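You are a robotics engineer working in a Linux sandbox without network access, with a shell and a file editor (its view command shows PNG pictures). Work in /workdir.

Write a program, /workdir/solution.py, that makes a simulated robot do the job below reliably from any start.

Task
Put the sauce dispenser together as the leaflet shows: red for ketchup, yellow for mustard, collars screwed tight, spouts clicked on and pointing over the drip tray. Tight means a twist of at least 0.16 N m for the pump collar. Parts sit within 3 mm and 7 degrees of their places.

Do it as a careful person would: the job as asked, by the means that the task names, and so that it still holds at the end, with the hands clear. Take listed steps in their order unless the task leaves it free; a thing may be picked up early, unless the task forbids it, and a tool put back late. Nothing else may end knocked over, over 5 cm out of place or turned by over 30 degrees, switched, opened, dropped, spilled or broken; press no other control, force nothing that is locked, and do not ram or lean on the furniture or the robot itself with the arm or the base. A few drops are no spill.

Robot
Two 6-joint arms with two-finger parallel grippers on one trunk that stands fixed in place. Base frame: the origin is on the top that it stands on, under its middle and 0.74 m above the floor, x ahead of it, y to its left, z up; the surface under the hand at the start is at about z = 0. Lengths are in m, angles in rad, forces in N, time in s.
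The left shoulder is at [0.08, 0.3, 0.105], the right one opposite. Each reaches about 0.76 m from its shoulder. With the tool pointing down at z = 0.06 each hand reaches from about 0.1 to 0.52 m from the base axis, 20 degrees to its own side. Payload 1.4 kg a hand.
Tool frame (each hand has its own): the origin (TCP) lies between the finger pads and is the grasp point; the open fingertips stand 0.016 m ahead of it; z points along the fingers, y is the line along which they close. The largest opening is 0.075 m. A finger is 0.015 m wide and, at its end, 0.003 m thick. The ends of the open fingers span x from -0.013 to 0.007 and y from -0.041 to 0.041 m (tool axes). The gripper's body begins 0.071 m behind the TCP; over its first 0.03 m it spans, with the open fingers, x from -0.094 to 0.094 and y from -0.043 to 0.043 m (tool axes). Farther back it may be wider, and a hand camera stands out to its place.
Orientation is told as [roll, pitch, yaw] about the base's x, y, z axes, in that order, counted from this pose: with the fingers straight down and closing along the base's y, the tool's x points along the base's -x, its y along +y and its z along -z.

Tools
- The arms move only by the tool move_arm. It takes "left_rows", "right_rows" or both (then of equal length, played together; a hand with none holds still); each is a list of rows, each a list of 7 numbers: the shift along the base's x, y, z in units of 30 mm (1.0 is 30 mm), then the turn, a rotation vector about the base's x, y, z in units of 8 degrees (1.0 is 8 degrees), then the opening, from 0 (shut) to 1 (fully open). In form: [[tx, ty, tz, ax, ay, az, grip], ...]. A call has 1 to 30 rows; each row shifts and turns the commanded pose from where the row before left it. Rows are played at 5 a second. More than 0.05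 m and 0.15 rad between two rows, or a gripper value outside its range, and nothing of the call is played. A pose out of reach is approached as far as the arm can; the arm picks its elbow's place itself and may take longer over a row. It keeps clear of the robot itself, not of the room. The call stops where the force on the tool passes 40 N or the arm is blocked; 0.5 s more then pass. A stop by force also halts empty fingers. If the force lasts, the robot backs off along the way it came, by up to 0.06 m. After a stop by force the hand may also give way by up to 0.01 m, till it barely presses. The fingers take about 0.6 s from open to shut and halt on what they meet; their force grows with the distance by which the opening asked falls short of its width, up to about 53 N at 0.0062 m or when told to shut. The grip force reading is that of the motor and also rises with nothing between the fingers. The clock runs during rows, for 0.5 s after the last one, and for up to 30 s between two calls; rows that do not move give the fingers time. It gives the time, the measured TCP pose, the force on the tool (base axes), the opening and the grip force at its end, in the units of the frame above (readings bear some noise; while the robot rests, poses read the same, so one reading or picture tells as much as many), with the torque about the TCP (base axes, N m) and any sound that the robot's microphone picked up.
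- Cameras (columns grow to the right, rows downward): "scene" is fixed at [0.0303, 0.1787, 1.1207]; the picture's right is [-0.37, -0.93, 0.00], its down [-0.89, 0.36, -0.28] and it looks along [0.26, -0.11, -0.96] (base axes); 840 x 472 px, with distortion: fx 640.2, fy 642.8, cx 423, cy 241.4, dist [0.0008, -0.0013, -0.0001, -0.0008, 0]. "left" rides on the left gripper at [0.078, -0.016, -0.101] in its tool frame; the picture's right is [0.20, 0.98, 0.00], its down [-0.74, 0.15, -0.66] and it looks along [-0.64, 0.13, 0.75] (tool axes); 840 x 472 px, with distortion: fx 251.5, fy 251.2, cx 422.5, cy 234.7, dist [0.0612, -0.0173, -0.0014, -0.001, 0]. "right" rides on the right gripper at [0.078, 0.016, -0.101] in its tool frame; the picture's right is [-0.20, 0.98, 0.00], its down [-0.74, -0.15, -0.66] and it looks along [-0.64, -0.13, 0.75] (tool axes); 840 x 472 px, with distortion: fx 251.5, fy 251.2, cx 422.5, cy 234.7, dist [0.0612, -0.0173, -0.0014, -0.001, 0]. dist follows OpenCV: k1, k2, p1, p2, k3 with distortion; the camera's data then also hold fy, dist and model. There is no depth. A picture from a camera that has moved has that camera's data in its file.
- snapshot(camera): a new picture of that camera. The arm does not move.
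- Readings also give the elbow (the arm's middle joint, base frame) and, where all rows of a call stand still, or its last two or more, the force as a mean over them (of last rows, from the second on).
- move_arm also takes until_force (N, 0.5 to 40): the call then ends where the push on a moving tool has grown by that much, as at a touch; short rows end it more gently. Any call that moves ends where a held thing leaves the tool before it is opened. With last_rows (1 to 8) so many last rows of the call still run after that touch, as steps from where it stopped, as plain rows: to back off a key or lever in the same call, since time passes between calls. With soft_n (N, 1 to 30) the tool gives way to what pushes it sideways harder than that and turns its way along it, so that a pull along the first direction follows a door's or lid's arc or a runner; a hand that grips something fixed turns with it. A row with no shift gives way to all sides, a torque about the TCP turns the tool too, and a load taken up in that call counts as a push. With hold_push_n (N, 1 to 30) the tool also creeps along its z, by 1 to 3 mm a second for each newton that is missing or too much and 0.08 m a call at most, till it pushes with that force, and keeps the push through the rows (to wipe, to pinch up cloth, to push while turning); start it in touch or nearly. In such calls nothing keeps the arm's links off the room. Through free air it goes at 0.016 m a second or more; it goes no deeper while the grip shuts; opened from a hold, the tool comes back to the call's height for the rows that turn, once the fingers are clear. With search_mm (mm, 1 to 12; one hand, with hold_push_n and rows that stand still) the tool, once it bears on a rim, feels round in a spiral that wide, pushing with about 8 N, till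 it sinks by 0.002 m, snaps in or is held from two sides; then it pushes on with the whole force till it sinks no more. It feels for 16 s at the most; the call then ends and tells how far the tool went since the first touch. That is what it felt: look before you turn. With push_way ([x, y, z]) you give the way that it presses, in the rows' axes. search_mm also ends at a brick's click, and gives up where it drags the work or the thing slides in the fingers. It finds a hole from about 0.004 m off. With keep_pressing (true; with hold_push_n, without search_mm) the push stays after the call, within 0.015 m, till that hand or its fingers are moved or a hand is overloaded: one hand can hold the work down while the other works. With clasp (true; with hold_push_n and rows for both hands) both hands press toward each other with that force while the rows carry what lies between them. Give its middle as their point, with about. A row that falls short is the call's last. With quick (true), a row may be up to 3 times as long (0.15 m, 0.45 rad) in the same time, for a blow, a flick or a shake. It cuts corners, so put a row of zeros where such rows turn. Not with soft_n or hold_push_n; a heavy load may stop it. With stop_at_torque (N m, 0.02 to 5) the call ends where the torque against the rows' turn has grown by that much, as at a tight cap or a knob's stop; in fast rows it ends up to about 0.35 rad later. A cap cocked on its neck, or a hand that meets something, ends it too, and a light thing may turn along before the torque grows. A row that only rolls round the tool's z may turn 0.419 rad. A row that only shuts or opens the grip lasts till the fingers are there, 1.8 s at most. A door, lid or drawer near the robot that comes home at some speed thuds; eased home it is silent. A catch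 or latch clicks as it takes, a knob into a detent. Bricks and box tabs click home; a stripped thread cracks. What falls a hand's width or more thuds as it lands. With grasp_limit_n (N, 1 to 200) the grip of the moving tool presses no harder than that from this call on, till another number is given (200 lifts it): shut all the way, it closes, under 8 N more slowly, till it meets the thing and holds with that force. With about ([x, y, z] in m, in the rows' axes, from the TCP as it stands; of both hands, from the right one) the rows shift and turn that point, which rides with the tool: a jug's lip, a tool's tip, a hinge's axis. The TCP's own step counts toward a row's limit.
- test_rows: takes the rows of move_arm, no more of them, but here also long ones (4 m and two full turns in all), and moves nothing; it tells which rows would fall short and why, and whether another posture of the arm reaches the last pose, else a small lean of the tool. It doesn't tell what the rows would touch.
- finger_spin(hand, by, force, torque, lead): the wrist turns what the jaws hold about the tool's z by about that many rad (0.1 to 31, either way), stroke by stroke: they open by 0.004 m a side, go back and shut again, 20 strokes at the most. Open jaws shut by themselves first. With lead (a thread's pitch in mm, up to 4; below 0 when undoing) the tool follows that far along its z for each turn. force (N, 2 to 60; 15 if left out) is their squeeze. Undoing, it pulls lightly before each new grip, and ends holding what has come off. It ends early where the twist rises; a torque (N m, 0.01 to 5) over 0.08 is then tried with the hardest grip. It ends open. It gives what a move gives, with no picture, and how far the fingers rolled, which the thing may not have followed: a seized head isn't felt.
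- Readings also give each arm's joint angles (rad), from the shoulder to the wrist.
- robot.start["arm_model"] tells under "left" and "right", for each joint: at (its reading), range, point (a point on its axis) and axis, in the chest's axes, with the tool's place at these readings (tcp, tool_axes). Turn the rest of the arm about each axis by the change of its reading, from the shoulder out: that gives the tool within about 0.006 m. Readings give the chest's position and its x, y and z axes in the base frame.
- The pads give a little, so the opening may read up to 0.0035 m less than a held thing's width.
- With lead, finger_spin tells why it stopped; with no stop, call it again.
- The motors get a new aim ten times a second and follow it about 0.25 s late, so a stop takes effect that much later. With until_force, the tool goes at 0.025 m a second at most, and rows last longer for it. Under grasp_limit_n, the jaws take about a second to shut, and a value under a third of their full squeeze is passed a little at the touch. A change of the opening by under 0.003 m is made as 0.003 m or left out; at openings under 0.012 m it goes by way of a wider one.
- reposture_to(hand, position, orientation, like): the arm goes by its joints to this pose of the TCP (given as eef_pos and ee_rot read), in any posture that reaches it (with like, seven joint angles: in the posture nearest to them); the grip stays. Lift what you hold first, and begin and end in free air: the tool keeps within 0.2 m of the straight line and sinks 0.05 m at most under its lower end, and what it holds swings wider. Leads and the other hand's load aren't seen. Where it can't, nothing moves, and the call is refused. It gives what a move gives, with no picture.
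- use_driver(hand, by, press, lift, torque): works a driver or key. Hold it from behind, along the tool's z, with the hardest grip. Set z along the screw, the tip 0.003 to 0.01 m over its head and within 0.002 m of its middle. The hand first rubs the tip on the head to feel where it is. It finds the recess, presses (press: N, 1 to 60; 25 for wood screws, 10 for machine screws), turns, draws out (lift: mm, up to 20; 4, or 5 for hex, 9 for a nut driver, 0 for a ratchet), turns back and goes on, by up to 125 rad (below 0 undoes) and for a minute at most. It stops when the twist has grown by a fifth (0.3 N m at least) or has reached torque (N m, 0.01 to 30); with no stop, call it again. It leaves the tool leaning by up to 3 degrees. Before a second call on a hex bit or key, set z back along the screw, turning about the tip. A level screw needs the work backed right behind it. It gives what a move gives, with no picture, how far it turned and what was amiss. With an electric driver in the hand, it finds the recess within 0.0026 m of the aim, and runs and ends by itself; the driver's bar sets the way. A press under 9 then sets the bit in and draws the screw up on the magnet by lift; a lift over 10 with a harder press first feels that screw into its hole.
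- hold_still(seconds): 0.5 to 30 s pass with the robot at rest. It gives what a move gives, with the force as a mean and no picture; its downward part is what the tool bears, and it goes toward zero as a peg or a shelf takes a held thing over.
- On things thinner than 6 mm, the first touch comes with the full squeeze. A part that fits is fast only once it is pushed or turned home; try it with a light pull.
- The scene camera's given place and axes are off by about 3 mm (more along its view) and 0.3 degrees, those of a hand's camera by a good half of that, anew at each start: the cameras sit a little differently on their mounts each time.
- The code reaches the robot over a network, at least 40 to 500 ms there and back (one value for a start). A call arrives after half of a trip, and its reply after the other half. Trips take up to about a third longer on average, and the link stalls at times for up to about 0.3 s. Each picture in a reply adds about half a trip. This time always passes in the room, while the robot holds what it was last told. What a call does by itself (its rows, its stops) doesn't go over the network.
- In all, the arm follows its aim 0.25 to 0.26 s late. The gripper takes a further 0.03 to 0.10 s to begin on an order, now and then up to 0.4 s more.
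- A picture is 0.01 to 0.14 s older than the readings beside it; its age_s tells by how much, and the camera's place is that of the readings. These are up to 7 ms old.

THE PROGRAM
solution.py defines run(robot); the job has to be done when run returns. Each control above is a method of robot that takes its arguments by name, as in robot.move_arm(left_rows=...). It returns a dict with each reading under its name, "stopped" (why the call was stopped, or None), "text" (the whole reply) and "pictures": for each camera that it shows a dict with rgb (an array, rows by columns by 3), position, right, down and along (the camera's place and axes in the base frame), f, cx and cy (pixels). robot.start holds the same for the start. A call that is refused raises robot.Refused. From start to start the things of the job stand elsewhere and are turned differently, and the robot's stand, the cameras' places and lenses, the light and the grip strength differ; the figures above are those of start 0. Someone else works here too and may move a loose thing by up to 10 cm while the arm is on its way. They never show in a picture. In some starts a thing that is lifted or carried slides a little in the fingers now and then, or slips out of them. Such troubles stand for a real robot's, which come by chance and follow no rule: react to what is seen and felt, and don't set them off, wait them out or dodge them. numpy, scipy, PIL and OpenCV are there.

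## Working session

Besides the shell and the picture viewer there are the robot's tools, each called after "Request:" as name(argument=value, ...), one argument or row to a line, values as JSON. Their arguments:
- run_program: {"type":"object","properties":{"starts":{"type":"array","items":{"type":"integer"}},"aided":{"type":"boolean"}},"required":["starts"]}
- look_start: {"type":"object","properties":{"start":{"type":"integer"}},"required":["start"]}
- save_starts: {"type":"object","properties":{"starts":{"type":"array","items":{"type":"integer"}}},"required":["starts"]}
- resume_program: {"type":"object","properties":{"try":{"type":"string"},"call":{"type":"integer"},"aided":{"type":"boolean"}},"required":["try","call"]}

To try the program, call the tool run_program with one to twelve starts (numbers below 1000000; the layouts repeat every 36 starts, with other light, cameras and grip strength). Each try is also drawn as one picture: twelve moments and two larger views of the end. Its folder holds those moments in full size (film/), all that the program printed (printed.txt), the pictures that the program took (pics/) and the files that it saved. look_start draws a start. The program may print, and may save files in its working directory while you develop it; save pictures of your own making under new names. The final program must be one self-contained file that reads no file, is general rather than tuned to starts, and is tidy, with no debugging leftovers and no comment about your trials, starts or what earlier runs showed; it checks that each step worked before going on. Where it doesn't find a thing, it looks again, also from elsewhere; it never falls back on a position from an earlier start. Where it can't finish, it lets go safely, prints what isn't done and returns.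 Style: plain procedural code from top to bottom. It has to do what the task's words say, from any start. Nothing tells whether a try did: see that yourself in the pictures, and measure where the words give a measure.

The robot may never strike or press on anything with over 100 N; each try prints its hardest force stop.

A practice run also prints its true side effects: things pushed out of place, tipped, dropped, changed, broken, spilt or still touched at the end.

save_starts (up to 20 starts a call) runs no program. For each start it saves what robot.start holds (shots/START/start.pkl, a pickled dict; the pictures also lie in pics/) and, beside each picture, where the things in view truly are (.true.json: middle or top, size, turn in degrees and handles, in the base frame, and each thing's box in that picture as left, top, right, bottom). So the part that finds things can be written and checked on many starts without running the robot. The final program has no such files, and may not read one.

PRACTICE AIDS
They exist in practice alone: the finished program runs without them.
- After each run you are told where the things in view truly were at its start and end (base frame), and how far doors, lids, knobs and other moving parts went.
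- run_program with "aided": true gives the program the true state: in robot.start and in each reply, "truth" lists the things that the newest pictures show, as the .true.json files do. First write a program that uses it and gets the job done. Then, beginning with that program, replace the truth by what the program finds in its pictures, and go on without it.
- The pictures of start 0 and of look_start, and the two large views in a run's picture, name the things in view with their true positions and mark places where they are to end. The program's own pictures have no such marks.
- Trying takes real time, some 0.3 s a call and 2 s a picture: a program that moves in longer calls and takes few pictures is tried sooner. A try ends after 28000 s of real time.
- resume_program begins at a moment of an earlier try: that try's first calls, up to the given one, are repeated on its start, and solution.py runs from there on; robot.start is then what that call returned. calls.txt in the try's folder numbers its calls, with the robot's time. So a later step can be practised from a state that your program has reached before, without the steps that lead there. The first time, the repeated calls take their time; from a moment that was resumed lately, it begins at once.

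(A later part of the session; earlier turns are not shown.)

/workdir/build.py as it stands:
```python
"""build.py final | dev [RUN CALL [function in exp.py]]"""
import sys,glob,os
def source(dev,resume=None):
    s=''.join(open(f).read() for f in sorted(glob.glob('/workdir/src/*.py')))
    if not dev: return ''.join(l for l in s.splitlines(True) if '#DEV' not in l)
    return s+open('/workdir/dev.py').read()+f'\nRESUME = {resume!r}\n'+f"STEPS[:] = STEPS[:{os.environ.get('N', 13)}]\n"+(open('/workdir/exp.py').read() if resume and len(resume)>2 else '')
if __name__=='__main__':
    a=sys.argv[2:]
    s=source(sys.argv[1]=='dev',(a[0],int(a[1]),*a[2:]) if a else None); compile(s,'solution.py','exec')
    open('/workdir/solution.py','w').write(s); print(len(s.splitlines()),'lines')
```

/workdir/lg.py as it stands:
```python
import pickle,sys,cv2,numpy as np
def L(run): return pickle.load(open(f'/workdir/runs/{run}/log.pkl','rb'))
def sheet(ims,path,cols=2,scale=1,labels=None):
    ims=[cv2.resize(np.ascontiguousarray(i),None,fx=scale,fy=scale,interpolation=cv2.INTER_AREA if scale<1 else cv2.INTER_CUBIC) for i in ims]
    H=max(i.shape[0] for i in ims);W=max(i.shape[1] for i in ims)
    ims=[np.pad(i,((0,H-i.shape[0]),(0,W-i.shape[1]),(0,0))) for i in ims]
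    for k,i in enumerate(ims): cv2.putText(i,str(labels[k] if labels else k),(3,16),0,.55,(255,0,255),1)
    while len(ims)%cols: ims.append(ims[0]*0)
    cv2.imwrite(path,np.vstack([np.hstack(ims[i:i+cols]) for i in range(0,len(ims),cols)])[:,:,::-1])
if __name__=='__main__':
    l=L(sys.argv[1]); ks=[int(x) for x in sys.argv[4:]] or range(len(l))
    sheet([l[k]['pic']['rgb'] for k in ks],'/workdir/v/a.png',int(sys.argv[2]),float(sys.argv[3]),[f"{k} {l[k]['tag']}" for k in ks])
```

```bash
cd /workdir; sed -n 1,400p src/j_*
```

```text
# ---------------------------------------------------------------- picking up and setting down

class Setback(Exception):
    """Something didn't go as planned; the step is taken up again."""


def need(condition, trouble):
    if not condition:
        raise Setback(trouble)


def go_to(hand, tool):
    """Travels to a tool pose. What pictures told of the arm's error doesn't hold there."""
    S.slack[hand] = np.eye(4)
    take_readings(S.reply)
    arrived = travel(hand, joints_for(hand, tool))
    if S.held[hand]:
        need(holding(hand), f"the {S.held[hand].kind} slipped out of the fingers")
    need(arrived, "no free way for the arm")


def ready_fingers(hand, opening, force=200):
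    """Sets the opening for the next job; the hand first leaves if something is in the fingers' way."""
    gaps = [clearance(hand, S.q[hand][None], between)[0] for between in np.linspace(S.opening[hand], opening, 6)]
    if min(gaps) < min(gaps[0] - MM, 4 * MM):
        need(park(hand), "no free way for the arm")
    set_grip(hand, opening, force)


def add_slack(view, correction):
    """Corrects where the picture's camera, and with it the hand, is believed to be."""
    hand = view.camera
    S.slack[hand], view.T = correction @ S.slack[hand], correction @ view.T
    if S.held[hand]:
        S.held[hand].T = correction @ S.held[hand].T


def see_loose(hand, thing, lift=1.5):
    """Finds the thing in the hand's picture. Gives how far from its supposed place it is.

    lift: by how many mm the hand's height over the table is in doubt.
    """
    view = take_bearings(hand, "front") if on_dispenser(thing) else look(hand)
    supposed = thing.T
    find_nozzle(view, thing)
    before, floor = thing.T, lowest(thing)
    if on_dispenser(thing) and thing.kind != "ball":
        score = match = fit_near(view, thing, before, before, [3, 3, 3, 3, 3, 2 if thing.kind in HEADINGS else 0.01])
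    else:
        mask_known([view], thing)
        if likeness(view, thing, before)[1] < 0.25:  # too little of it is in sight to tell
            return displacement(thing, supposed)
        middle, fits = middle_of(thing), []
        for angle in (0, np.pi) if lying(before) and thing.kind != "spring" else (0,):
            start = shift(*middle) @ turn("z", angle) @ shift(*-middle) @ before
            thing.T = climb([view], thing, start)
            fits.append((fit_resting(view, thing, start, lift) - 0.1 * bool(angle), thing.T))
        match, thing.T = max(fits, key=lambda fit: fit[0])
        score = evidence([view], thing, thing.T)[0]
        level = shift(z=floor - lowest(thing))
        add_slack(view, level)
        thing.T = level @ thing.T
    log("  loose", thing.kind, round(score, 2), round(match, 2), difference(thing.T, before)[:3] / MM, "err", terr(thing))  #DEV
    mark("loose", view)  #DEV
    if score + match < 0.45 or match < 0.3 and thing.kind not in SHINY:
        S.ghosts.append((thing.kind, before[:3, 3]))
        lose(thing)
        raise Setback(f"the {thing.kind} is no longer where it was")
    return displacement(thing, supposed)


def holding(hand):
    return S.opening[hand] > max(PARTS[S.held[hand].kind].width - 5 * MM, 0.8 * MM)


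def fit_held(view):
    """The pose near the believed one that lays the held part best over the picture, and how well it does."""
    thing, tool = S.held[view.camera], tool_now(view.camera)
    along = np.cross(tool[:3, 1], thing.T[:3, 2])
    grip = pose(tool[:3, 3], np.array([along, tool[:3, 1], np.cross(along, tool[:3, 1])]).T / [norm(along), 1, norm(along)])
    believed, fits = thing.T, []
    for drop in (0,) if thing.kind == "tray" else (0, 3, 6, 10):
        thing.T = shift(z=-drop * MM) @ believed
        motion, match = refit(view, [thing], grip, PARTS[thing.kind].slop, np.zeros(6), 0 if drop or thing.kind in SHINY else 0.5)
        fits.append((motion @ thing.T, match - bool(drop) * (0.15 if thing.kind in SHINY else 0.04)))
    if thing.kind not in ("tray", *SHINY) and max(match for _, match in fits) < 0.6:  # it may have turned between the pads
        for angle in np.array([-21, -14, -7, 7, 14, 21]) * DEG:
            thing.T = grip @ turn("y", angle) @ inv(grip) @ believed
            motion, match = refine(view, [thing], grip, np.multiply(PARTS[thing.kind].slop, 1.5), reaches=(9, 6, 4, 2, 2))
            fits.append((motion @ thing.T, match - 0.08))
    thing.T = believed
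    return max(fits, key=lambda fit: fit[1])


def check_held(view, just_lifted=False):
    """Measures how the part sits in the fingers. Later on, it counts as slid only if that fits the picture clearly better."""
    thing, tool = S.held[view.camera], tool_now(view.camera)
    need(holding(view.camera), f"the {thing.kind} slipped out of the fingers")
    find_nozzle(view, thing)
    thing.in_hand, before = inv(tool) @ thing.T, refine(view, [thing], tool, [0.3] * 6, reaches=(2, 2))[1]
    for gain in (-1 if just_lifted else 0.1, 0.04, 0.04):
        T, match = fit_held(view)
        D.held = f"held {before:.2f} {match:.2f} {difference(T @ inv(thing.in_hand), tool) / [MM, MM, MM, DEG, DEG, DEG]}" if gain != 0.04 else D.held  #DEV
        if match < before + gain:
            break
        log("    slid?", round(before, 2), round(match, 2), difference(T, thing.T) / [MM, MM, MM, DEG, DEG, DEG]) if gain > 0 else mark("held", view)  #DEV
        thing.T, thing.in_hand, before = T, inv(tool) @ T, match
    need(before > 0.3, f"the {thing.kind} doesn't sit in the fingers as it should")


def touch_table(hand):
    """Feels for the table with the fingertips, and corrects the hand's believed height by it."""
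    tips = np.vstack([(FINGER_HULLS[0][:4] + [0, S.opening[hand] / 2, 0]) * [1, side, 1] for side in (-1, 1)])

    def height():
        return apply(tool_now(hand), tips)[:, 2].min()

    D.sunk = []  #DEV
    if not sink(hand, lambda: height() < -8 * MM) and height() < 5 * MM:
        log("  touched", D.sunk, round(height() / MM, 1), "slack", round(S.slack[hand][2, 3] / MM, 1))  #DEV
        S.slack[hand] = shift(z=-height()) @ S.slack[hand]


def squeezed(hand, thing, hold):
    """The thing's pose in the tool's frame once the pads have centred it and laid it flat."""
    in_hand = inv(tool_now(hand)) @ thing.T
    grip = shift(*(in_hand @ hold)[:3, 3])
    twist = np.cross((in_hand @ hold)[:3, 1], [0, 1, 0]) * (thing.kind != "ball")
    twist -= in_hand[:3, 2] * (twist @ in_hand[:3, 2]) * (thing.kind != "tray")
    return nudged(grip, np.r_[0, -grip[1, 3], 0, twist]) @ inv(grip) @ in_hand


def lift_clear(hand):
    """Lifts what the hand holds off the table, or out of its place in the dispenser."""
    thing = S.held[hand]
    rise = approach_height(thing.kind) - thing.T[2, 3] if lowest(thing) > 20 * MM else 0
    return glide(hand, shift(z=max(rise, LIFT)) @ tool_now(hand))


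def close_in(hand, goal):
    """Brings the open hand to the goal or, if something such as the table holds it up, to just over the goal."""
    for rise in np.array([0, 2.5, 5]) * MM:
        miss = settle(hand, shift(z=rise) @ goal)
        log("  miss", difference(goal, tool_now(hand))[:3] / MM)  #DEV
        if miss < 4 * MM:
            return True
        glide(hand, shift(z=16 * MM) @ goal)
    return False


def pick(plan):
    """Takes the thing and lifts it. Its frame is then the one that it is to have at the plan's goal."""
    hand, thing, how = plan.hand, plan.thing, PARTS[plan.thing.kind]
    hold, S.plan = inv(thing.T) @ plan.take, plan
    log("PICK", thing.kind, hand, round(plan.cost, 2), "tilt", round(np.arccos(-plan.take[2, 2]) / DEG), round(np.arccos(-plan.put[2, 2]) / DEG), "at", thing.T[:2, 3], "to", plan.goal[:3, 3], "lying" * int(lying(thing.T)))  #DEV
    make_way(hand, plan.take, plan.put)
    ready_fingers(hand, opening_at(hand, thing, plan.take))
    away = inv(plan.take) @ stand_off(hand, plan.take, thing)
    go_to(hand, plan.take @ away)
    need(see_loose(hand, thing) < 20 * MM, f"the {thing.kind} has been moved")
    settle(hand, thing.T @ hold @ away, 4 * MM)
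    need(glide(hand, thing.T @ hold @ shift(*away[:3, 3] / 15), 7 * MM), f"the hand can't get to the {thing.kind}")
    feel = thing.kind in SHINY and (thing.T @ hold)[2, 3] < 24 * MM and lowest(thing) < 3.5 * MM
    if feel:
        touch_table(hand)
    need(see_loose(hand, thing, 0.01 if feel else 1.5) < 12 * MM, f"the {thing.kind} has been moved")
    higher = 1.5 * MM * (thing.kind == "ball" and not feel)  # to keep the fingertips off what it lies on
    need(close_in(hand, shift(z=higher) @ thing.T @ hold), f"the hand can't get to the {thing.kind}")
    set_grip(hand, 0, how.force)
    thing.in_hand, thing.state, S.held[hand] = squeezed(hand, thing, hold), "held", thing
    by_wide_end = thing.kind == "collar" and hold[2, 2] > 0.3
    need(holding(hand) and S.opening[hand] < how.width + (14 if by_wide_end else 4) * MM, f"the fingers missed the {thing.kind}")
    lift_clear(hand)
    need(holding(hand), f"the {thing.kind} slipped out of the fingers")
    if thing.kind != "ball":
        check_held(look(hand), just_lifted=True)
    log("  lifted", round(S.opening[hand] / MM, 1), D.held, "err", terr(thing))  #DEV
    thing.in_hand = thing.in_hand @ hold @ inv(plan.put) @ plan.goal
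    take_readings(S.reply)


def sink(hand, done):
    """Lets the hand down by the shoulder alone, a little at a time. True once done(), False if it meets something."""
    resync(hand)
    command, lever, stalls = S.q[hand] + DROOP, -jacobian(hand, np.zeros(3))[2, 1], 0
    for _ in range(14):
        if done() or stalls >= (2 if S.reply[hand + "_force"][2] > 2 else 4):
            break
        before = tool_now(hand)[2, 3]
        command[1] = S.q[hand][1] + DROOP[1] + FRICTION[1] + 0.011 + 0.008 * stalls
        moved = send(hand, [command] * 2) and before - tool_now(hand)[2, 3] > lever * (0.003 + 0.003 * stalls)
        stalls = 0 if moved else stalls + 1 if S.synced[hand] else 4
        D.sunk.append(round(float(tool_now(hand)[2, 3] / MM), 1))  #DEV
    reached = done()
    relax(hand)
    return reached


def back_off(hand):
    return glide(hand, stand_off(hand, tool_now(hand))) or glide(hand, shift(z=BACK_OFF) @ tool_now(hand))


def let_go(hand):
    thing = S.held[hand]
    opening = opening_at(hand, thing, tool_now(hand))
    set_grip(hand, opening)
    thing.state, S.held[hand] = "loose", None
    if S.opening[hand] < opening - 5 * MM:  # the fingertips are caught in a hole
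        log("  caught", S.opening[hand], opening)  #DEV
        set_grip(hand, max(S.opening[hand] - 5 * MM, PARTS[thing.kind].width + 2 * MM))
        glide(hand, shift(z=15 * MM) @ tool_now(hand))
    back_off(hand)


def set_down(hand, spot):
    thing = S.held[hand]
    go_to(hand, shift(z=LIFT) @ spot @ inv(thing.in_hand))
    if thing.kind != "ball":
        check_held(look(hand))
    over = shift(z=10 * MM) @ spot @ inv(thing.in_hand)
    glide(hand, over, 6 * MM)
    settle(hand, over, 2 * MM)
    D.sunk = []  #DEV
    sink(hand, lambda: lowest(thing) < -8 * MM)
    log("  set down", D.sunk, thing.T[:3, 3])  #DEV
    let_go(hand)
    thing.T = nudged(spot, difference(thing.T, spot) * [1, 1, 0, 0, 0, 1])


def put_aside(hand):
    """Sets what the hand holds down on the table, as it is held."""
    thing = S.held[hand]
    lift_clear(hand)
    ways = [(*ways_to_hold(hand, thing, spot, LIFT, inv(thing.in_hand)[None]), spot) for spot in free_spots(thing)]
    need(ways, f"no room to set the {thing.kind} down")
    cost, tool, spot = min(ways, key=lambda way: way[0][0])
    need(np.isfinite(cost[0]), f"no room to set the {thing.kind} down")
    thing.in_hand = inv(tool[0]) @ spot
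    set_down(hand, spot)


def drag_nearer(thing):
    """Presses the shut fingertips on the top of a thing that is too far off to grasp, and draws it toward the arm."""
    hand = min(SIDE, key=lambda hand: norm(middle_of(thing) - base_of(hand)))
    out, tip = middle_of(thing) - base_of(hand), np.array([0, 0, 16 * MM])
    outward = turn("z", np.arctan2(out[1], out[0]))
    short, tilt, roll = np.reshape(np.meshgrid([0, 6, 12, 18], np.arange(30, 80, 3), np.arange(-90, 91, 15)), (3, -1))
    holds = outward @ shift(x=-short * MM) @ turn("y", -tilt * DEG) @ DOWN @ turn("z", roll * DEG) @ shift(*-tip)

    def top():
        return shift(*middle_of(thing)[:2], apply(thing.T, POINTS[thing.kind])[:, 2].max())

    pulls = (outward @ turn("z", np.array([0, 20, -20, 40, -40]) * DEG) @ shift(x=-0.11))[:, :3, 3]
    pull = max(pulls, key=lambda pull: gap_to_things(middle_of(thing) + np.outer([0.5, 1], pull), RADIUS[thing.kind], thing).min())
    stations = shift(z=LIFT), np.eye(4), shift(*pull / 2), shift(*pull)
    cost = sum(strain(hand, station @ top() @ holds, 0, thing) for station in stations) + 0.3 * short + 0.05 * tilt
    need(np.isfinite(cost.min()) and norm(out) > 0.5, f"no hand can reach the {thing.kind}")
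    hold = holds[cost.argmin()]
    log("DRAG", thing.kind, hand, cost.min(), short[cost.argmin()], tilt[cost.argmin()], roll[cost.argmin()])  #DEV
    make_way(hand, top() @ hold)
    ready_fingers(hand, 0, 12)
    go_to(hand, shift(z=LIFT) @ top() @ hold)
    need(see_loose(hand, thing) < 20 * MM, f"the {thing.kind} has been moved")
    settle(hand, shift(z=8 * MM) @ top() @ hold, 2 * MM)
    D.sunk = []  #DEV
    need(not sink(hand, lambda: (tool_now(hand) @ inv(hold))[2, 3] < top()[2, 3] - 12 * MM), f"the fingers missed the {thing.kind}")
    log("  on top", D.sunk, difference(tool_now(hand) @ inv(hold), top())[:3] / MM)  #DEV
    path = line_to(hand, shift(*pull) @ tool_now(hand), 5 * MM)
    need(path is not None, f"no hand can reach the {thing.kind}")
    send(hand, leading(hand, path) + push_command(hand, tip, 3))
    log("  dragged", S.reply[hand + "_force"], brief(truth_of(thing)))  #DEV
    glide(hand, shift(z=LIFT) @ tool_now(hand))
    thing.T = shift(*pull) @ thing.T


# ---------------------------------------------------------------- fitting a part

def seat_of(kind, place):
    return PLACES[place] @ shift(z=PARTS[kind].seat)


def over_place(place, height):
    """The pose of the part that is being fitted, with its foot at that height."""
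    return S.dispenser.T @ PLACES[place] @ shift(z=height) @ S.plan.aside


def fitted(kind, place):
    return next((t for t in S.things if t.state == "fitted" and t.kind == kind and t.place == place), None)


def past_held(view):
    """The picture without the pixels at and near what its hand holds."""
    thing, mask = S.held[view.camera], view.robot.astype(np.uint8)
    for pixels in silhouettes(view, thing.kind, thing.T) if thing else []:
        paint(mask, pixels)
    return SimpleNamespace(**{**vars(view), "robot": cv2.dilate(mask, np.ones((5, 5))) > 0})


def take_bearings(hand, place, but=None):
    """Looks, and corrects the hand's believed pose by the dispenser in the picture."""
    view = look(hand)
    frame = S.dispenser.T @ PLACES[place] @ shift(z=0.1 * (place != "front"))
    undo = inv(S.slack[hand])
    add_slack(view, undo)
    marks = [S.dispenser] + [t for t in S.things if t.state == "fitted" and t.kind in ("barrel", "collar") and t is not but]
    motion, match = refit(past_held(view), marks, frame, [4, 4, 3, 0.5, 0.5, 0.7], difference(undo @ frame, frame))
    add_slack(view, inv(motion))
    D.bear = f"bear {match:.2f} {difference(motion @ frame, frame) / [MM, MM, MM, DEG, DEG, DEG]}"  #DEV
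    if match < 0.45:
        mark("nobearing", view)  #DEV
        log(D.bear)  #DEV
        S.slack[hand] = np.eye(4)
        lose(S.dispenser)
        raise Setback("the dispenser is no longer where it was")
    return view


def find_rod(view, place):
    """Measures how the plunger leans in its barrel."""
    plunger, upright = fitted("plunger", place), S.dispenser.T @ seat_of("plunger", place)
    plunger.T = upright
    fit_near(view, plunger, upright, upright, [0.6, 0.6, 0.3, 1.5, 1.5, 0.01], 0.4)
    plunger.seat = inv(S.dispenser.T) @ plunger.T
    log("  rod", (apply(plunger.T, np.array([0, 0, 0.08])) - apply(upright, np.array([0, 0, 0.08])))[:2] / MM, truth_of(plunger) and truth_of(plunger)["tilt"])  #DEV


def mouth_of(kind, place):
    """The pose in which a part just meets its place: over the barrel's bore, or over the top of the rod."""
    mouth = over_place(place, PARTS[kind].entry)
    if kind in ("collar", "spout"):
        mouth[:2, 3] = apply(fitted("plunger", place).T, POINTS["plunger"].max(0) * [0, 0, 1])[:2]
    return mouth


def sinking_slope(hand):
    """The way that the held part's foot takes when the shoulder alone moves, for each unit of height."""
    arc = jacobian(hand, S.held[hand].in_hand[:3, 3])[:3, 1]
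    return arc / arc[2]


def line_up(hand, place, goal, capture):
    """Brings the held part to a little over the goal, from where the shoulder alone will take it there."""
    thing = S.held[hand]
    tilt, spin = {"tray": (0.03, 0.06), "spout": (0.015, 0.03)}.get(thing.kind, (0.015, 0.003))
    within = np.clip(0.35 * capture, 0.45 * MM, 1 * MM)

    def state():
        slope, weights = sinking_slope(hand), np.diag([1, 1, 0.2, tilt, tilt, spin])
        weights[:2, 2] = -slope[:2]
        over = shift(*slope * 4.5 * MM) @ goal
        error = weights @ difference(over, thing.T)
        return over, weights, max(norm(error[:2]) / within, norm(error[2:]) / (0.9 * MM))

    trims = 0  #DEV
    for looks in range(8):
        view = take_bearings(hand, place)
        if thing.kind not in SHINY:
            check_held(view)
        if state()[2] < 1 + 0.1 * looks:
            break
        S.synced[hand] &= looks % 3 != 2
        for _ in range(4):
            over, weights, miss = state()
            if miss < 0.9:
                break
            trims += 1  #DEV
            if norm(over[:3, 3] - thing.T[:3, 3]) > 8 * MM:
                glide(hand, over @ inv(thing.in_hand))
            else:
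                trim(hand, over @ inv(thing.in_hand), thing.in_hand[:3, 3], weights)
    mark("hover", view)  #DEV
    log("  lined", looks, trims, round(state()[2], 1), D.bear, D.held, "rel", rel_err(thing))  #DEV
    need(holding(hand), f"the {thing.kind} slipped out of the fingers")
    need(state()[2] < 3, f"the {thing.kind} can't be lined up")


def search(hand, width):
    """Feels round in a spiral till the held part sinks into its hole."""
    take_readings(S.robot.move_arm(**{hand + "_rows": [[0.0] * 6 + [S.grip[hand]]] * 5}, hold_push_n=5, search_mm=width, push_way=[0, 0, -1]))
    S.command, S.synced = dict(S.q), dict.fromkeys(SIDE, False)


def come_down(hand, place, goal, capture):
    """Takes the held part straight over the goal and lines it up there."""
    thing = S.held[hand]
    if thing.kind == "collar":
        settle(hand, shift(z=thing.T[2, 3] - goal[2, 3]) @ goal @ inv(thing.in_hand), 3 * MM)
    glide(hand, shift(z=9 * MM) @ goal @ inv(thing.in_hand))
    line_up(hand, place, goal, capture)


def enter(hand, place, view, mouth, depth, capture):
    """Feels the held part into the mouth. Each miss narrows down how wrong the pictures are, and so the next aim."""
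    thing = S.held[hand]
    random, spring = np.random.default_rng(len(S.failed)), thing.kind == "spring"
    ray = (mouth[:3, 3] - view.T[:3, 3]) / norm(mouth[:3, 3] - view.T[:3, 3])
    across, along = 0.7 + 0.3 * len(S.failed), 2.5 if spring else 1.3
    errors = (across * random.standard_t(4, (1500, 3)) + along * random.standard_t(4, (1500, 1)) * ray) * MM
```

```bash
cd /workdir; sed -n 401,800p src/j_*
```

```text
    odds, aim = np.ones(len(errors)), np.zeros(3)

    def inside():
        return thing.T[2, 3] < mouth[2, 3] + aim[2] - depth

    for misses in range(9):
        log("  high", D.bear, D.held, "rel", rel_err(thing), "aim", aim / MM)  #DEV
        come_down(hand, place, shift(*aim) @ mouth, capture)
        D.sunk = []  #DEV
        above, slope = thing.T[:3, 3] - mouth[:3, 3], sinking_slope(hand)
        entered = sink(hand, inside)
        met = above + slope * (thing.T[2, 3] - mouth[2, 3] - above[2])
        log("  sunk", entered, D.sunk, (thing.T[:3, 3] - mouth[:3, 3]) / MM, met / MM)  #DEV
        if not entered and capture < 1.2 * MM and (misses > 3 or not spring):  # a search may twist a spring in the fingers
            search(hand, 4)
            entered = inside() and norm(thing.T[:2, 3] - mouth[:2, 3]) < 9 * MM
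            log("  searched", entered, (thing.T[:3, 3] - mouth[:3, 3]) / MM, rel_err(thing))  #DEV
        if entered:
            return aim * [1, 1, 0]
        true = met + errors
        odds *= (0.1 + ramp(norm(true[:, :2], axis=1) / capture, 0.6, 1.2)) / (1 + ((true[:, 2] + 0.5 * MM) / (1.2 * MM)) ** 2) ** 2
        chances = (norm(errors[:300, None, :2] - errors[:, :2], axis=2) < capture) @ odds
        aim = -np.r_[errors[chances.argmax(), :2], odds @ errors[:, 2] / odds.sum()]
        glide(hand, shift(z=16 * MM) @ tool_now(hand))
        check_held(take_bearings(hand, place))
    raise Setback(f"the {thing.kind} won't go into its place")


def lower(hand, goal):
    """Lowers the held part to the goal in short steps. Gives how far above it the part is stopped."""
    thing = S.held[hand]
    for _ in range(12):
        height = thing.T[2, 3] - goal[2, 3]
        step = min(height, 12 * MM)
        if height < 1.5 * MM:
            break
        glide(hand, shift(z=height - step) @ goal @ inv(thing.in_hand), 5 * MM)
        if thing.T[2, 3] - goal[2, 3] > height - 0.3 * step:
            break
    log("  lowered", (thing.T[:3, 3] - goal[:3, 3]) / MM, S.reply[hand + "_force"])  #DEV
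    return thing.T[2, 3] - goal[2, 3]


def push_command(hand, point, force):
    """The change of the joint commands that makes a point of the tool push down with the force."""
    return -force * jacobian(hand, point)[2] / STIFFNESS


def lay_in(hand, place):
    """Dips the tray's corner by the fingers into the recess, and lays the tray down from there, feeling for the walls.

    It is in once walls stop it at both ends.
    """
    tray, recess = S.held[hand], S.dispenser.T @ PLACES[place]
    outward = np.array([np.sign(inv(tray.in_hand)[0, 3]), -1, 1]) * MM
    corner = shift(*POINTS["tray"].max(0) * outward * [1, 1, 0] / MM)

    def at(spot, pitch, roll):
        """The tray's pose with the corner so many mm toward the near wall, toward the front and over the table."""
        slant = turn("y", np.sign(outward[0]) * pitch * DEG) @ turn("x", roll * DEG)
        return recess @ shift(*spot * outward) @ corner @ slant @ inv(corner)

    def spot_now():
        return (inv(recess @ corner) @ tray.T @ corner)[:3, 3] / outward

    def move(spot, *slant):
        moved = glide(hand, at(spot, *slant) @ inv(tray.in_hand), 3 * MM)
        log("  slid", moved, np.round(spot, 1), slant, spot_now().round(1), (difference(inv(recess) @ tray.T, np.eye(4))[3:] / DEG).round(1), S.reply[hand + "_force"])  #DEV
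        return moved

    def slide(spot, axis, end, *slant):
        """Slides the corner along an axis toward the end. Gives where a wall stops it, if one does."""
        spot, step = list(spot), np.copysign(5, end - spot[axis])
        for spot[axis] in np.arange(spot[axis], end, step):
            if not move(spot, *slant):
                break
            if (spot[axis] - spot_now()[axis]) / step > 1.8:
                return spot_now()[axis]
        return None

    rolls = np.array([12, 9, 6])
    roll = max(rolls[np.isfinite(strain(hand, at([0, 3, 5], 5, rolls) @ inv(tray.in_hand), 0, tray))], default=3)
    for x, y in ([-9, -4], [-16, -7], [-16, -1]):
        come_down(hand, place, at([x, y, PARTS["tray"].entry / MM], 5, roll), PARTS["tray"].capture)
        D.sunk = []  #DEV
        sink(hand, lambda: spot_now()[2] < -4)
        mark("slid", look(hand)), log("  touch", D.sunk, spot_now().round(1), rel_err(tray), brief(truth_of(tray)))  #DEV
        floor = spot_now()[2] - 1.5
        near = slide([x, y, floor], 0, 28, 5, roll)
        floor = min(floor, spot_now()[2])
        front = near and slide([near - 3.5, y, floor], 1, 22, -2, roll)
        far = front and slide([near - 3.5, front, floor], 0, near - 26, -2.5, 0)
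        log("  walls", near, front, far)  #DEV
        if far and near - far < 12:
            move([(near + far) / 2, front - 3, floor], 0, 0)
            return
        glide(hand, shift(z=25 * MM) @ tool_now(hand))
        check_held(take_bearings(hand, place))
    raise Setback("the tray won't go into its recess")


def lean_back(hand, seat, in_hand):
    """Leans a fitted spout back before it is let go: its weight rights the rod from there, but not from a lean to the front."""
    for _ in range(2):
        glide(hand, seat @ shift(y=3 * MM) @ turn("x", -3 * DEG) @ inv(in_hand), 4 * MM)
    log("  leant", difference(tool_now(hand) @ in_hand, seat) / [MM, MM, MM, DEG, DEG, DEG], S.reply[hand + "_force"])  #DEV


def click_on(hand, place):
    """Presses the spout straight down, harder and harder, till it clicks."""
    spout, snaps = S.held[hand], S.snaps
    for force in (3, 6, 9, 12, 15, 18, 21, 25, 29):
        resync(hand)
        goal = joints_for(hand, over_place(place, spout.T[2, 3] - 3 * MM) @ inv(spout.in_hand))
        send(hand, leading(hand, [goal]) + push_command(hand, spout.in_hand[:3, 3], force))
        log("  press", force, S.reply[hand + "_force"], round(spout.T[2, 3] / MM, 1), (difference(spout.T, over_place(place, 0))[[0, 1, 3, 4]] / [MM, MM, DEG, DEG]).round(1))  #DEV
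        if S.snaps > snaps:
            break
    relax(hand)
    need(S.snaps > snaps, "the spout doesn't click on")
    lean_back(hand, over_place(place, PARTS["spout"].seat), spout.in_hand)


def check_dropped(hand, thing, place):
    """Looks, if need be from elsewhere, whether the barrel stands with a free mouth after a part was dropped into it."""
    barrel = fitted("barrel", place)
    for view in islice(chain([take_bearings(hand, place)], views_onto(barrel)), 5):
        match = refine(view, [barrel], barrel.T, [0.5] * 6, reaches=(2, 2))[1]
        log("  mouth", round(match, 2), D.bear)  #DEV
        mark("seated", view)  #DEV
        if match > 0.4:
            return
    lose(thing)
    raise Setback(f"the {thing.kind} didn't drop into the barrel")


def check_seated(hand, thing, place):
    """Looks whether the part that was let go is in its place."""
    view = take_bearings(hand, place)
    thing.T = over_place(place, PARTS[thing.kind].seat + 9 * MM * (thing.kind == "collar"))
    find_nozzle(view, thing)
    start, (tilt, most) = thing.T, {"collar": (5, 6), "tray": (1, 6)}.get(thing.kind, (2, 4))
    match = fit_near(view, thing, start, start, [1.5, 1.5, 3, tilt, tilt, 2 if thing.kind in HEADINGS else 0.01])
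    off = difference(thing.T, start)
    log("  seated", round(match, 2), off / [MM, MM, MM, DEG, DEG, DEG], D.bear, brief(truth_of(thing)))  #DEV
    mark("seated", view)  #DEV
    rise = (apply(thing.T, POINTS[thing.kind]) - apply(start, POINTS[thing.kind]))[:, 2].max()
    need(match > 0.4 and norm(off[:2]) < 4 * MM and rise < most * MM, f"the {thing.kind} isn't in its place")


def fit(hand, place):
    thing = S.held[hand]
    how = PARTS[thing.kind]
    go_to(hand, over_place(place, approach_height(thing.kind)) @ inv(thing.in_hand))
    view = take_bearings(hand, place)
    if thing.kind != "ball":
        check_held(view)
    if thing.kind == "collar":
        find_rod(view, place)
    mark("high", view)  #DEV
    if thing.kind == "tray":
        lay_in(hand, place)
    elif thing.kind == "ball":
        come_down(hand, place, over_place(place, how.entry), how.capture)
    else:
        aim = enter(hand, place, view, mouth_of(thing.kind, place), 6.5 * MM, how.capture)
        if thing.kind == "collar":
            aim = enter(hand, place, view, over_place(place, BARREL_MOUTH), 5 * MM, 0.8 * MM)
        need(lower(hand, shift(*aim) @ over_place(place, how.release)) < 8 * MM, f"the {thing.kind} jams")
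    if thing.kind == "spout":
        click_on(hand, place)
    let_go(hand)
    if thing.kind in SHINY:
        thing.T = over_place(place, how.seat)
        check_dropped(hand, thing, place)
    else:
        check_seated(hand, thing, place)
    if thing.kind != "collar":
        thing.T = over_place(place, how.seat)
    thing.state, thing.place, thing.seat = "fitted", place, inv(S.dispenser.T) @ thing.T


# ---------------------------------------------------------------- screwing a collar down

SCREW_OPENING, PITCH = 68 * MM, 3 * MM


def plan_strokes(collar, place):
    """The hand, the hold and the angles about the neck that give a long stroke."""
    angles, best = np.arange(-360, 360, 5) * DEG, None
    low, high = (S.dispenser.T @ seat_of("collar", place) @ shift(z=z) @ turn("z", angles[:72]) for z in (0, 11 * MM))
    for hand in SIDE:
        for hold in PARTS["collar"].holds[::2]:
            cost = np.max([strain(hand, tools, SCREW_OPENING, collar) for tools in (low @ hold, high @ hold)], axis=0)
            cost = np.tile(cost, 2)
            for count in (25, 21, 17, 13, 9, 6):
                worst = np.lib.stride_tricks.sliding_window_view(cost, count).max(1)
                total = worst.min() + 25 / count + 0.5 * np.arccos(-hold[2, 2]) ** 2
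                if np.isfinite(total) and (best is None or total < best.cost):
                    best = SimpleNamespace(cost=total, hand=hand, hold=hold, angles=angles[worst.argmin():][:count])
    need(best, "no hand can turn the collar")
    return best


def is_tight(hand, hold, idle):
    """Twists the collar with the full grip. True if it resists well beyond the idle torque of a free stroke."""
    set_grip(hand, 0)
    for _ in range(5):
        before = tool_now(hand)
        neck = shift(*(before @ inv(hold))[:3, 3])
        resync(hand)
        if not send(hand, leading(hand, joints_for(hand, neck @ turn("z", [-0.055]) @ inv(neck) @ before))):
            break
        gave, twist = -difference(tool_now(hand), before)[5], S.reply[hand + "_torque"][2]
        log("  twist", round(gave, 3), twist, idle)  #DEV
        if twist > max(idle, 0.1) + 0.3:
            return True
        if gave > 0.04 and twist < idle + 0.1:
            break
    return False


def screw_down(place):
    """Turns the collar clockwise in strokes. The light grip is a clutch: it slips rather than strip the thread."""
    collar = fitted("collar", place)
    plan = plan_strokes(collar, place)
    hand, angles = plan.hand, plan.angles
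    log("SCREW", hand, round(np.arccos(-plan.hold[2, 2]) / DEG), angles[[0, -1]] / DEG, round(plan.cost, 2))  #DEV
    seat = S.dispenser.T @ seat_of("collar", place)

    def upright():
        return shift(z=max(collar.T[2, 3] - seat[2, 3], 0)) @ seat

    def tools(angles):
        return upright() @ turn("z", angles) @ plan.hold

    def measure():
        view, before = take_bearings(hand, place, collar), collar.T
        match = fit_near(view, collar, upright(), upright(), [0.5, 0.5, 2, 1, 1, 0.01])
        mark("screw", view)  #DEV
        log("  collar", round(match, 2), round((collar.T[2, 3] - seat[2, 3]) / MM, 1), D.bear[:9], brief(truth_of(collar)))  #DEV
        collar.T = collar.T if match > 0.35 else before
        collar.seat = inv(S.dispenser.T) @ collar.T
        need(match > 0.35, "the collar can't be seen on its neck")
        find_rod(view, place)
        return collar.T[2, 3] - seat[2, 3]

    make_way(hand, *tools(angles))
    ready_fingers(hand, SCREW_OPENING)
    half = len(angles) // 2
    go_to(hand, stand_off(hand, tools(angles[half]), collar))
    measure()
    need(glide(hand, tools(angles[half])), "the hand can't get to the collar")
    back, smooth, tight, idle = angles[half:], True, False, []
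    for stroke in range(int(2000 * DEG / np.ptp(angles))):
        follow(hand, joints_for(hand, tools(back[1::2])))
        if stroke % 3 == 0:
            settle(hand, tools(angles[-1]), 3 * MM)
            measure()
        settle(hand, tools(angles[-1]), 1.5 * MM)
        set_grip(hand, 0, 12)
        need(abs(S.opening[hand] - PARTS["collar"].width) < 5 * MM, "the fingers missed the collar")
        if not smooth or collar.T[2, 3] - seat[2, 3] < 2.5 * MM:
            tight = is_tight(hand, plan.hold, np.median(idle or 0.1))
            if tight:
                break
            set_grip(hand, 0, 12)
        resync(hand)
        smooth = send(hand, leading(hand, joints_for(hand, tools(angles[-2::-1]))) + push_command(hand, np.zeros(3), 3))
        idle.append(S.reply[hand + "_torque"][2])
        smooth = smooth and idle[-1] < 0.2
        log("  stroke", round(S.reply[hand + "_grasp_force"], 1), S.reply[hand + "_torque"], S.reply[hand + "_force"])  #DEV
        relax(hand)
        set_grip(hand, SCREW_OPENING)
        collar.T, back = shift(z=-PITCH * np.ptp(angles) / (2 * np.pi)) @ collar.T, angles
    relax(hand)
    set_grip(hand, SCREW_OPENING)
    follow(hand, joints_for(hand, tools(angles[-2:half - 1:-1] if tight else angles[1:half + 1])))
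    back_off(hand)
    need(tight and measure() < 4 * MM, "the collar isn't screwed down tight")
    collar.T, collar.seat = seat, seat_of("collar", place)


# ---------------------------------------------------------------- aiming a spout

def views_onto(part):
    """Pictures that may show a fitted part, with bearings taken: the scene camera's, then the hands' from place after place."""
    for hand in SIDE:
        park(hand)
    view = look("scene")
    motion, match = refine(view, [S.dispenser], S.dispenser.T, [3, 3, 0.1, 0.1, 0.1, 2])
    if match > 0.45:
        view.T = inv(motion) @ view.T
        yield view
    for hand in sorted(SIDE, key=lambda hand: abs(norm(part.T[:3, 3] - base_of(hand)) - 0.45)):
        S.slack[hand] = np.eye(4)
        for q in lookouts(hand, middle_of(part)):
            if travel(hand, q):
                yield take_bearings(hand, part.place)
        park(hand)


def measure_aim(spout):
    """By what angle a fitted spout is turned from pointing straight over the tray."""
    seat = S.dispenser.T @ seat_of("spout", spout.place)
    for view in views_onto(spout):
        before = spout.T
        seen = find_nozzle(view, spout) > 0.3 and fit_near(view, spout, spout.T, spout.T, [1.5, 1.5, 1, 0.5, 0.5, 4]) > 0.55
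        angle, spout.T = heading(inv(seat) @ spout.T), before
        log("  aim", view.camera, seen, round(angle / DEG, 1), brief(truth_of(spout)), brief(truth_of(S.dispenser))), mark("aim", view)  #DEV
        if seen:
            spout.T, spout.seat = seat @ turn("z", angle), seat_of("spout", spout.place) @ turn("z", angle)
            return angle
    raise Setback("the spout can't be seen on its rod")


def turn_spout(spout, angle):
    """Turns a fitted spout by the angle, or as far as a hand can in one hold."""
    take, plans = options(spout, spout.T, 0), []
    for most in (30, 20, 12, 6):
        goal = spout.T @ turn("z", np.clip(angle, -most * DEG, most * DEG))
        plans.append(cheapest(spout, take, options(spout, goal, 0), goal))
        plans[-1].cost += 10 * max(abs(angle) - most * DEG, 0)
    plan = S.plan = min(plans, key=lambda plan: plan.cost)
    need(np.isfinite(plan.cost), "no hand can turn the spout")
    hand, opening = plan.hand, opening_at(plan.hand, spout, plan.take)
    log("TURN", hand, round(plan.cost, 2), round(np.arccos(-plan.take[2, 2]) / DEG), round(angle / DEG, 1), round(heading(inv(spout.T) @ plan.goal) / DEG))  #DEV
    make_way(hand, plan.take, plan.put)
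    ready_fingers(hand, opening)
    go_to(hand, stand_off(hand, plan.take, spout))
    for _ in range(2):
        take_bearings(hand, spout.place)
        miss = settle(hand, plan.take)
    need(miss < 3.5 * MM, "the hand can't get to the spout")
    set_grip(hand, 0, 25)
    glide(hand, plan.put, 4 * MM)
    settle(hand, plan.put, tries=2)
    log("  turned", difference(tool_now(hand), plan.put) / [MM, MM, MM, DEG, DEG, DEG], S.reply[hand + "_force"], S.reply[hand + "_torque"])  #DEV
    lean_back(hand, plan.goal, inv(plan.put) @ plan.goal)
    set_grip(hand, opening)
    spout.T = plan.goal
    back_off(hand)


def aim_spouts():
    """Turns the fitted spouts on their rods till they point over the tray."""
    spouts = [thing for thing in S.things if thing.state == "fitted" and thing.kind == "spout"]
    for _ in range(8):
        angle, spout = max(((measure_aim(spout), spout) for spout in spouts), key=lambda aim: abs(aim[0]))
        if abs(angle) < 3.5 * DEG:
            return
        turn_spout(spout, -angle)
    raise Setback("a spout doesn't point over the tray")
```

```bash
cd /workdir; cat src/k_*; cat dev.py; cat exp.py; cat show.py
```

```text
# ---------------------------------------------------------------- the job

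STEPS = [("tray", "front")] + [(kind, place) for kind in ("barrel", "ball", "spring", "plunger", "collar", "spout")
                               for place in ("red", "yellow")]


def still_missing():
    return [thing for thing in S.missing if thing.kind != "rest"]


def scene_views():
    """Pictures of the scene camera with the arms parked in two ways, so that they hide nothing in both."""
    views = []
    for swing in (-0.15, 1.0):
        for hand in SIDE:
            park(hand, (swing, swing + 0.3, swing - 0.3))
        views.append(look("scene"))
        mark("scene", views[-1])  #DEV
    return views


def look_around(views):
    """Looks all round both arms with the hand cameras till nothing is missing."""
    for swing in (0, -0.8, 0.8, -1.6, 1.6, -2.2):
        for hand in SIDE:
            if still_missing() and park(OTHER[hand]):
                stations = [q for out in (0.28, 0.18) for q in lookout(hand, swing * SIDE[hand], out, 0.25, 20)]
                views += pictures_from(hand, stations, 1)
                mark("around", views[-1])  #DEV
                update_map(views)


def map_afresh(views, things):
    """Looks again for the given things, now that the cameras' places are better known, and for all that is missing."""
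    for thing in largest_first(things):
        lose(thing, may_lie=False)
        look_for(views, thing)
    update_map(views)
    map_room(views)
    log("MAP", [(t.kind, terr(t)) for t in S.things if terr(t) is None or norm(terr(t)[:2]) > 7], "missing", [t.kind for t in S.missing])  #DEV


def survey():
    """Maps the table and calibrates the arms: roughly from afar, then well from near the dispenser."""
    views = [view_of("scene", S.robot.start["pictures"]["scene"])]
    for hand in SIDE:
        travel(hand, np.r_[S.q[hand][0], TUCKED[1:]])
    views += scene_views()
    map_afresh(views, [])
    calibrate(views, panorama)
    map_afresh(views, loose())
    if not loose("dispenser"):
        look_around(views)
    need(loose("dispenser"), "the dispenser is nowhere to be seen")
    calibrate(views, lambda hand: lookouts(hand, middle_of(S.dispenser)))
    map_afresh(views, loose("ball") + loose("spring"))
    look_around(views)
    map_room(views)
    for view in views:  #DEV
        mark("survey", view)  #DEV


def find_again():
    """Looks for what has gone missing: from above, from near where it was last seen, and all round."""
    views = scene_views()
    for thing in still_missing():
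        place = middle_of(thing) * [1, 1, 0]
        hand = min(SIDE, key=lambda hand: abs(norm(place - base_of(hand)) - 0.35))
        if thing.may_lie and park(OTHER[hand]):
            views += pictures_from(hand, lookouts(hand, place), 3)
    update_map(views)
    for view in views[2:]:  #DEV
        mark("again", view)  #DEV
    look_around(views)
    for thing in S.missing:
        thing.sought = True
    return views


def parts_for(kind, place):
    return [thing for thing in loose(kind) if thing.colour in (None, place)]


def look_harder(views, kind, place):
    """Seeks a part in each picture by itself, as pictures that disagree blur a small thing; at last also where it was ruled out."""
    for ghosts in (S.ghosts, []):
        S.ghosts = ghosts
        for some in (views, views[:2], *([view] for view in views)):
            for thing in [thing for thing in S.missing if thing.kind == kind and thing.colour in (None, place)][:1]:
                look_for(some, thing)
            if parts_for(kind, place):
                return


def bring(kind, place):
    """Picks up a part for the place, by way of a spot on the table if need be. Gives the hand that has it."""
    for _ in range(4):
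        views = [look("scene")]
        forget_moved(views)
        if any(thing.kind in (kind, "dispenser") or not thing.sought for thing in still_missing()):
            views = find_again()
        if not parts_for(kind, place):
            look_harder(views, kind, place)
        need(parts_for(kind, place), f"the {kind} is nowhere to be seen")
        need(loose("dispenser"), "the dispenser is nowhere to be seen")
        S.slack = {hand: np.eye(4) for hand in SIDE}
        plan = plan_move(parts_for(kind, place), place)
        if not np.isfinite(plan.cost):
            attempt(drag_nearer, plan.thing)
            lose(plan.thing)
            continue
        pick(plan)
        if plan.direct:
            return plan.hand
        set_down(plan.hand, plan.goal)
    raise Setback(f"no hand can bring the {kind} to its place")


def recover():
    """Leaves both hands empty and clear of things."""
    for hand in SIDE:
        thing = S.held[hand]
        if thing and holding(hand):
            attempt(put_aside, hand)
        if S.held[hand]:
            let_go(hand)
            lose(thing)
        elif clearance(hand, S.q[hand][None], S.opening[hand])[0] < 15 * MM:
            set_grip(hand, S.opening[hand] + 15 * MM * (S.grip[hand] == 0))
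            back_off(hand)


def attempt(action, *arguments):
    """True if the action gets done."""
    try:
        action(*arguments)
        return True
    except (Setback, S.robot.Refused, np.linalg.LinAlgError) as trouble:
        print("Setback:", trouble)
        log("SETBACK", trouble)  #DEV
        return False


def do_step(kind, place):
    if not fitted(kind, place):
        fit(bring(kind, place), place)
    if kind == "collar":
        screw_down(place)
    if kind == "spout":
        aim_spouts()


def carry_out(kind, place):
    """Does one step. After a setback it is tried again, by preference with another hold."""
    S.failed = []
    for _ in range(8):
        S.plan = None
        if attempt(do_step, kind, place):
            log("DONE", kind, place)  #DEV
            return True
        S.failed += [S.plan] if S.plan else []
        attempt(recover)
    return False


def run(robot):
    begin(robot)
    steps = list(STEPS)
    if attempt(survey):
        checkpoint(steps)  #DEV
        while steps and carry_out(*steps[0]):
            steps.pop(0)
            if not steps and not fitted(*STEPS[0]):
                steps.append(STEPS[0])
            checkpoint(steps)  #DEV
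    for hand in SIDE:
        park(hand)
    print("Not done: " + ", ".join(f"{kind} ({place})" for kind, place in steps) if steps else "The dispenser is put together.")


# ================================================================ DEV
import sys as _sys, pickle as _pickle, copy as _copy, time as _time, traceback as _tb, os as _os
np.set_printoptions(precision=3, suppress=True, linewidth=200)
D = SimpleNamespace(held='', bear='', sunk=[], points=[], cands=[], found=lambda t, f: log('  found', t.kind, t.colour, np.round(sorted([x[0] for x in f])[::-1][:4], 2), t.T[:2, 3], 'err', terr(t)), calls=[], truth={}, out=None, views=[], n=0, t0=_time.process_time())
KIND = {'sauce dispenser': 'dispenser', 'drip tray': 'tray', 'pump barrel': 'barrel', 'valve ball': 'ball', 'pump spring': 'spring',
        'pump plunger': 'plunger', 'pump collar': 'collar', 'pump spout': 'spout', 'ball rest': 'rest'}


def log(*a):
    print(f"[{D.n} {getattr(S, 'reply', {}).get('time', 0):.0f}s]", *a, file=D.out or _sys.stdout, flush=True)


class Rec:
    def __init__(self, robot):
        self.r, self.start, self.Refused = robot, robot.start, robot.Refused
        D.calls.append(('start', {}, robot.start))
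        D.truth = robot.start.get('truth')

    def __getattr__(self, name):
        def call(**kw):
            try:
                r = getattr(self.r, name)(**kw)
            except self.Refused as e:
                log('REFUSED', name, e); D.calls.append((name, kw, str(e)))
                raise
            D.n += 1
            std = ('time', 'left_', 'right_', 'chest', 'stops so far', 'left joints', 'right joints', 'truth')
            note = ' | '.join(l for l in r['text'].split('\n') if not l.startswith(std))
            if name != 'snapshot' and (note or r['stopped']):
                log('  NOTE', name, r['stopped'], note[:400])
            if r.get('truth') and name == 'snapshot':
                D.truth = r['truth']
            slim = dict(r)
            if r.get('pictures'):
                slim['pictures'] = {c: {k: (v if k != 'rgb' else D.n) for k, v in p.items()} for c, p in r['pictures'].items()}
            D.calls.append((name, kw, slim))
            return r
        return call


def true_things(truth=None):
    out = []
    for t in truth or D.truth or []:
        if t['name'] in KIND:
            k = KIND[t['name']]
            T = shift(*t['centre'][:2], t['foot_top_z'][0]) @ turn('z', t['yaw'] * DEG)
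            out.append((k, T @ shift(y=0.035) if k == 'spout' else T, t))
    return out


def truth_of(thing):
    c = [(norm(np.array(t['centre']) - middle_of(thing)), T, t) for k, T, t in true_things() if k == thing.kind]
    return min(c, key=lambda x: x[0])[2] if c else None


def brief(t):
    return t and (t['name'], t['centre'], t['yaw'], t['tilt'], t['foot_top_z'])


def mark(tag, view):
    """Keeps the program's belief at a picture, for drawing it later."""
    D.views.append(dict(tag=tag, n=view.n, camera=view.camera, T=view.T.copy(), f=view.f, centre=view.centre, dist=view.dist,
                        things=_copy.deepcopy(S.things), q=dict(S.q), opening=dict(S.opening), calibration=dict(S.calibration),
                        robot=np.packbits(view.robot), truth=D.truth, grip=dict(S.grip), held={h: bool(t) for h, t in S.held.items()},
                        extra={k: _copy.deepcopy(getattr(S, k)) for k in ('scene_error', 'slack')}))


def terr(thing):
    t = truth_of(thing)
    if not t:
        return None
    e = (middle_of(thing) - t['centre']) / MM
    if thing.kind in HEADINGS:
        period = 360 if thing.kind in ('spout', 'dispenser') else 180
        e = np.r_[e, (heading(thing.T) / DEG - t['yaw'] + period / 2) % period - period / 2]
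    return e.round(1)


def rel_err(thing):
    e, d = terr(thing), terr(S.dispenser)
    return None if e is None or d is None else ((e[:3] - d[:3]).round(1), truth_of(thing)['tilt'])


def checkpoint(steps):
    state = {k: v for k, v in vars(S).items() if k not in ('robot', 'reply')}
    state['room'] = np.packbits(S.room == 0)
    D.points.append((D.n, list(steps), _copy.deepcopy(state)))
    dump()


def dump():
    _pickle.dump(dict(calls=D.calls, views=D.views, points=D.points, first=getattr(D, 'first', None)), open('log.pkl', 'wb'))


_run = run


def run(robot):
    D.out = open('dbg.txt', 'w')
    robot = Rec(robot)
    try:
        if RESUME:
            resumed(robot, *RESUME)
        else:
            _run(robot)
    except Exception:
        log(_tb.format_exc())
        print(_tb.format_exc()[-600:])
    log('cpu', round(_time.process_time() - D.t0), 'rss', __import__('resource').getrusage(0).ru_maxrss // 1000)
    dump()


def resume(robot, run, n):
    """Takes up the state that an earlier try had at its checkpoint at call n."""
    lg = _pickle.load(open(f'/workdir/runs/{run}/log.pkl', 'rb'))
    D.first = lg.get('first') or lg['calls'][0][2]
    at, steps, state = [p for p in lg['points'] if p[0] <= n][-1]
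    S.failed = []
    vars(S).update(state)
    for t in S.things + S.missing:
        vars(t).setdefault('sought', False)
    set_room(np.unpackbits(state['room']).reshape(MAP_SIZE) > 0)
    D.n, S.robot = n, robot
    take_readings(robot.start)
    if at != n:
        S.command, S.synced = dict(S.q), dict.fromkeys(SIDE, False)
        S.grip = {h: S.opening[h] / FULL_OPENING for h in SIDE}
    return steps


def resumed(robot, run, n, then=None):
    steps = resume(robot, run, n)
    if then:
        return globals()[then](steps)
    while steps and carry_out(*steps[0]):
        steps.pop(0)
        checkpoint(steps)
    for hand in SIDE:
        park(hand)
    print('left', steps)


def few(steps, n=2):
    for _ in range(n):
        if carry_out(*steps[0]):
            steps.pop(0)
            checkpoint(steps)
    print('left', len(steps))


def one(steps):
    few(steps, 1)
"""show.py RUN [-s scale] [-c cols] [-z x0,y0,x1,y1] [-r] idx...   (no idx: list)"""
import sys,pickle,glob,argparse
import build
from lg import sheet
exec(compile(build.source(True),'sol','exec'))
def logof(run): return pickle.load(open(f'/workdir/runs/{run}/log.pkl','rb'))
import functools,os
@functools.lru_cache(None)
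def files_of(run):
    fs=sorted((f for f in glob.glob(f'/workdir/runs/{run}/pics/*.png') if int(os.path.basename(f).split('_')[0])>0),key=lambda f:int(os.path.basename(f).split('_')[0]))
    ns=[p['rgb'] for c in logof(run)['calls'][1:] if isinstance(c[2],dict) for p in (c[2].get('pictures') or {}).values()]
    return dict(zip(ns[::-1],fs[::-1]))
def rgb_of(run,n,cam): return cv2.imread(files_of(run)[n] if n else f'/workdir/runs/{run}/pics/000_{cam}.png')[:,:,::-1].copy()
class RS:
    def __init__(s,start): s.start=start
def restore(run,lg,m):
    begin(RS(lg.get('first') or lg['calls'][0][2]))
    S.missing=[]; D.truth=m['truth']
    S.things,S.q,S.opening,S.calibration=m['things'],dict(m['q']),m['opening'],m['calibration']
    vars(S).update(m.get('extra',{}))
    S.dispenser=next((t for t in S.things if t.kind=='dispenser'),None)
    rgb=rgb_of(run,m['n'],m['camera'])
    v=SimpleNamespace(camera=m['camera'],T=m['T'],f=m['f'],centre=m['centre'],dist=m['dist'],rgb=rgb,tones=None,n=m['n'],image=cv2.GaussianBlur(rgb.astype(np.float32),(0,0),.6))
    v.q=S.q.get(m['camera']); v.robot=np.unpackbits(m['robot']).reshape(rgb.shape[:2])>0 if 'robot' in m else robot_mask(v)
    return v
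def overlay(v,sc=1,robot=True,dots=True,gain=1.0):
    im=cv2.resize(np.clip(v.rgb*gain,0,255).astype(np.uint8),None,fx=sc,fy=sc,interpolation=cv2.INTER_CUBIC)
    if robot:
        cs,_=cv2.findContours(cv2.resize(v.robot.astype(np.uint8),None,fx=sc,fy=sc,interpolation=0),cv2.RETR_LIST,cv2.CHAIN_APPROX_NONE); cv2.drawContours(im,cs,-1,(255,0,255),1)
    for t in S.things if dots else []:
        e=edge_terms(v,t,t.T[:3,3],2)
        if e:
            for u in e.pixels: cv2.circle(im,tuple(np.round((u+.5)*sc-.5).astype(int)),0 if sc<2.5 else 1,(0,255,0) if t.state!='held' else (0,255,255),-1)
    return im
def crop(run,n,kind,size=520,gain=1.3,dots=True,k=1.1,v=None,t=None):
    if v is None:
        lg=logof(run); m=[m for m in lg['views'] if m['n']==n][-1]; v=restore(run,lg,m)
    if t is None: t=min((t for t in S.things if t.kind==kind),key=lambda t:norm(middle_of(t)-apply(v.T,np.array([0,0,.13]))))
    p=middle_of(t); d=(p-v.T[:3,3])@v.T[:3,2]; u=project(v,p); sc=size/2/(RADIUS[t.kind]/d*v.f[0]*k)
    im=cv2.warpAffine(np.clip(v.rgb*float(gain),0,255).astype(np.uint8),np.array([[sc,0,size/2-sc*u[0]],[0,sc,size/2-sc*u[1]]]),(size,size),flags=cv2.INTER_CUBIC)
    for t in S.things if dots else []:
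        e=edge_terms(v,t,t.T[:3,3],2)
        for w in e.pixels if e else []: cv2.circle(im,tuple(np.round((w-u)*sc+size/2).astype(int)),1,(0,255,0),-1)
    return im
if __name__=='__main__':
    ap=argparse.ArgumentParser();ap.add_argument('run');ap.add_argument('idx',nargs='*',type=int);ap.add_argument('-s',type=float,default=1);ap.add_argument('-c',type=int,default=2)
    ap.add_argument('-z');ap.add_argument('-r',action='store_true');ap.add_argument('-p',action='store_true');ap.add_argument('-g',type=float,default=1.0);a=ap.parse_args()
    lg=logof(a.run)
    if not a.idx: print(' '.join(f"{m['n']}:{m['tag']}" for m in lg['views'])); sys.exit()
    ims=[];labels=[]
    for n in a.idx:
        m=[m for m in lg['views'] if m['n']==n][-1]
        im=overlay(restore(a.run,lg,m),a.s,a.r,not a.p,a.g)
        if a.z: x0,y0,x1,y1=[int(int(x)*a.s) for x in a.z.split(',')]; im=im[y0:y1,x0:x1]
        ims.append(im);labels.append(f"{n} {m['tag']}")
    sheet(ims,'/workdir/v/a.png',a.c,1,labels)
```

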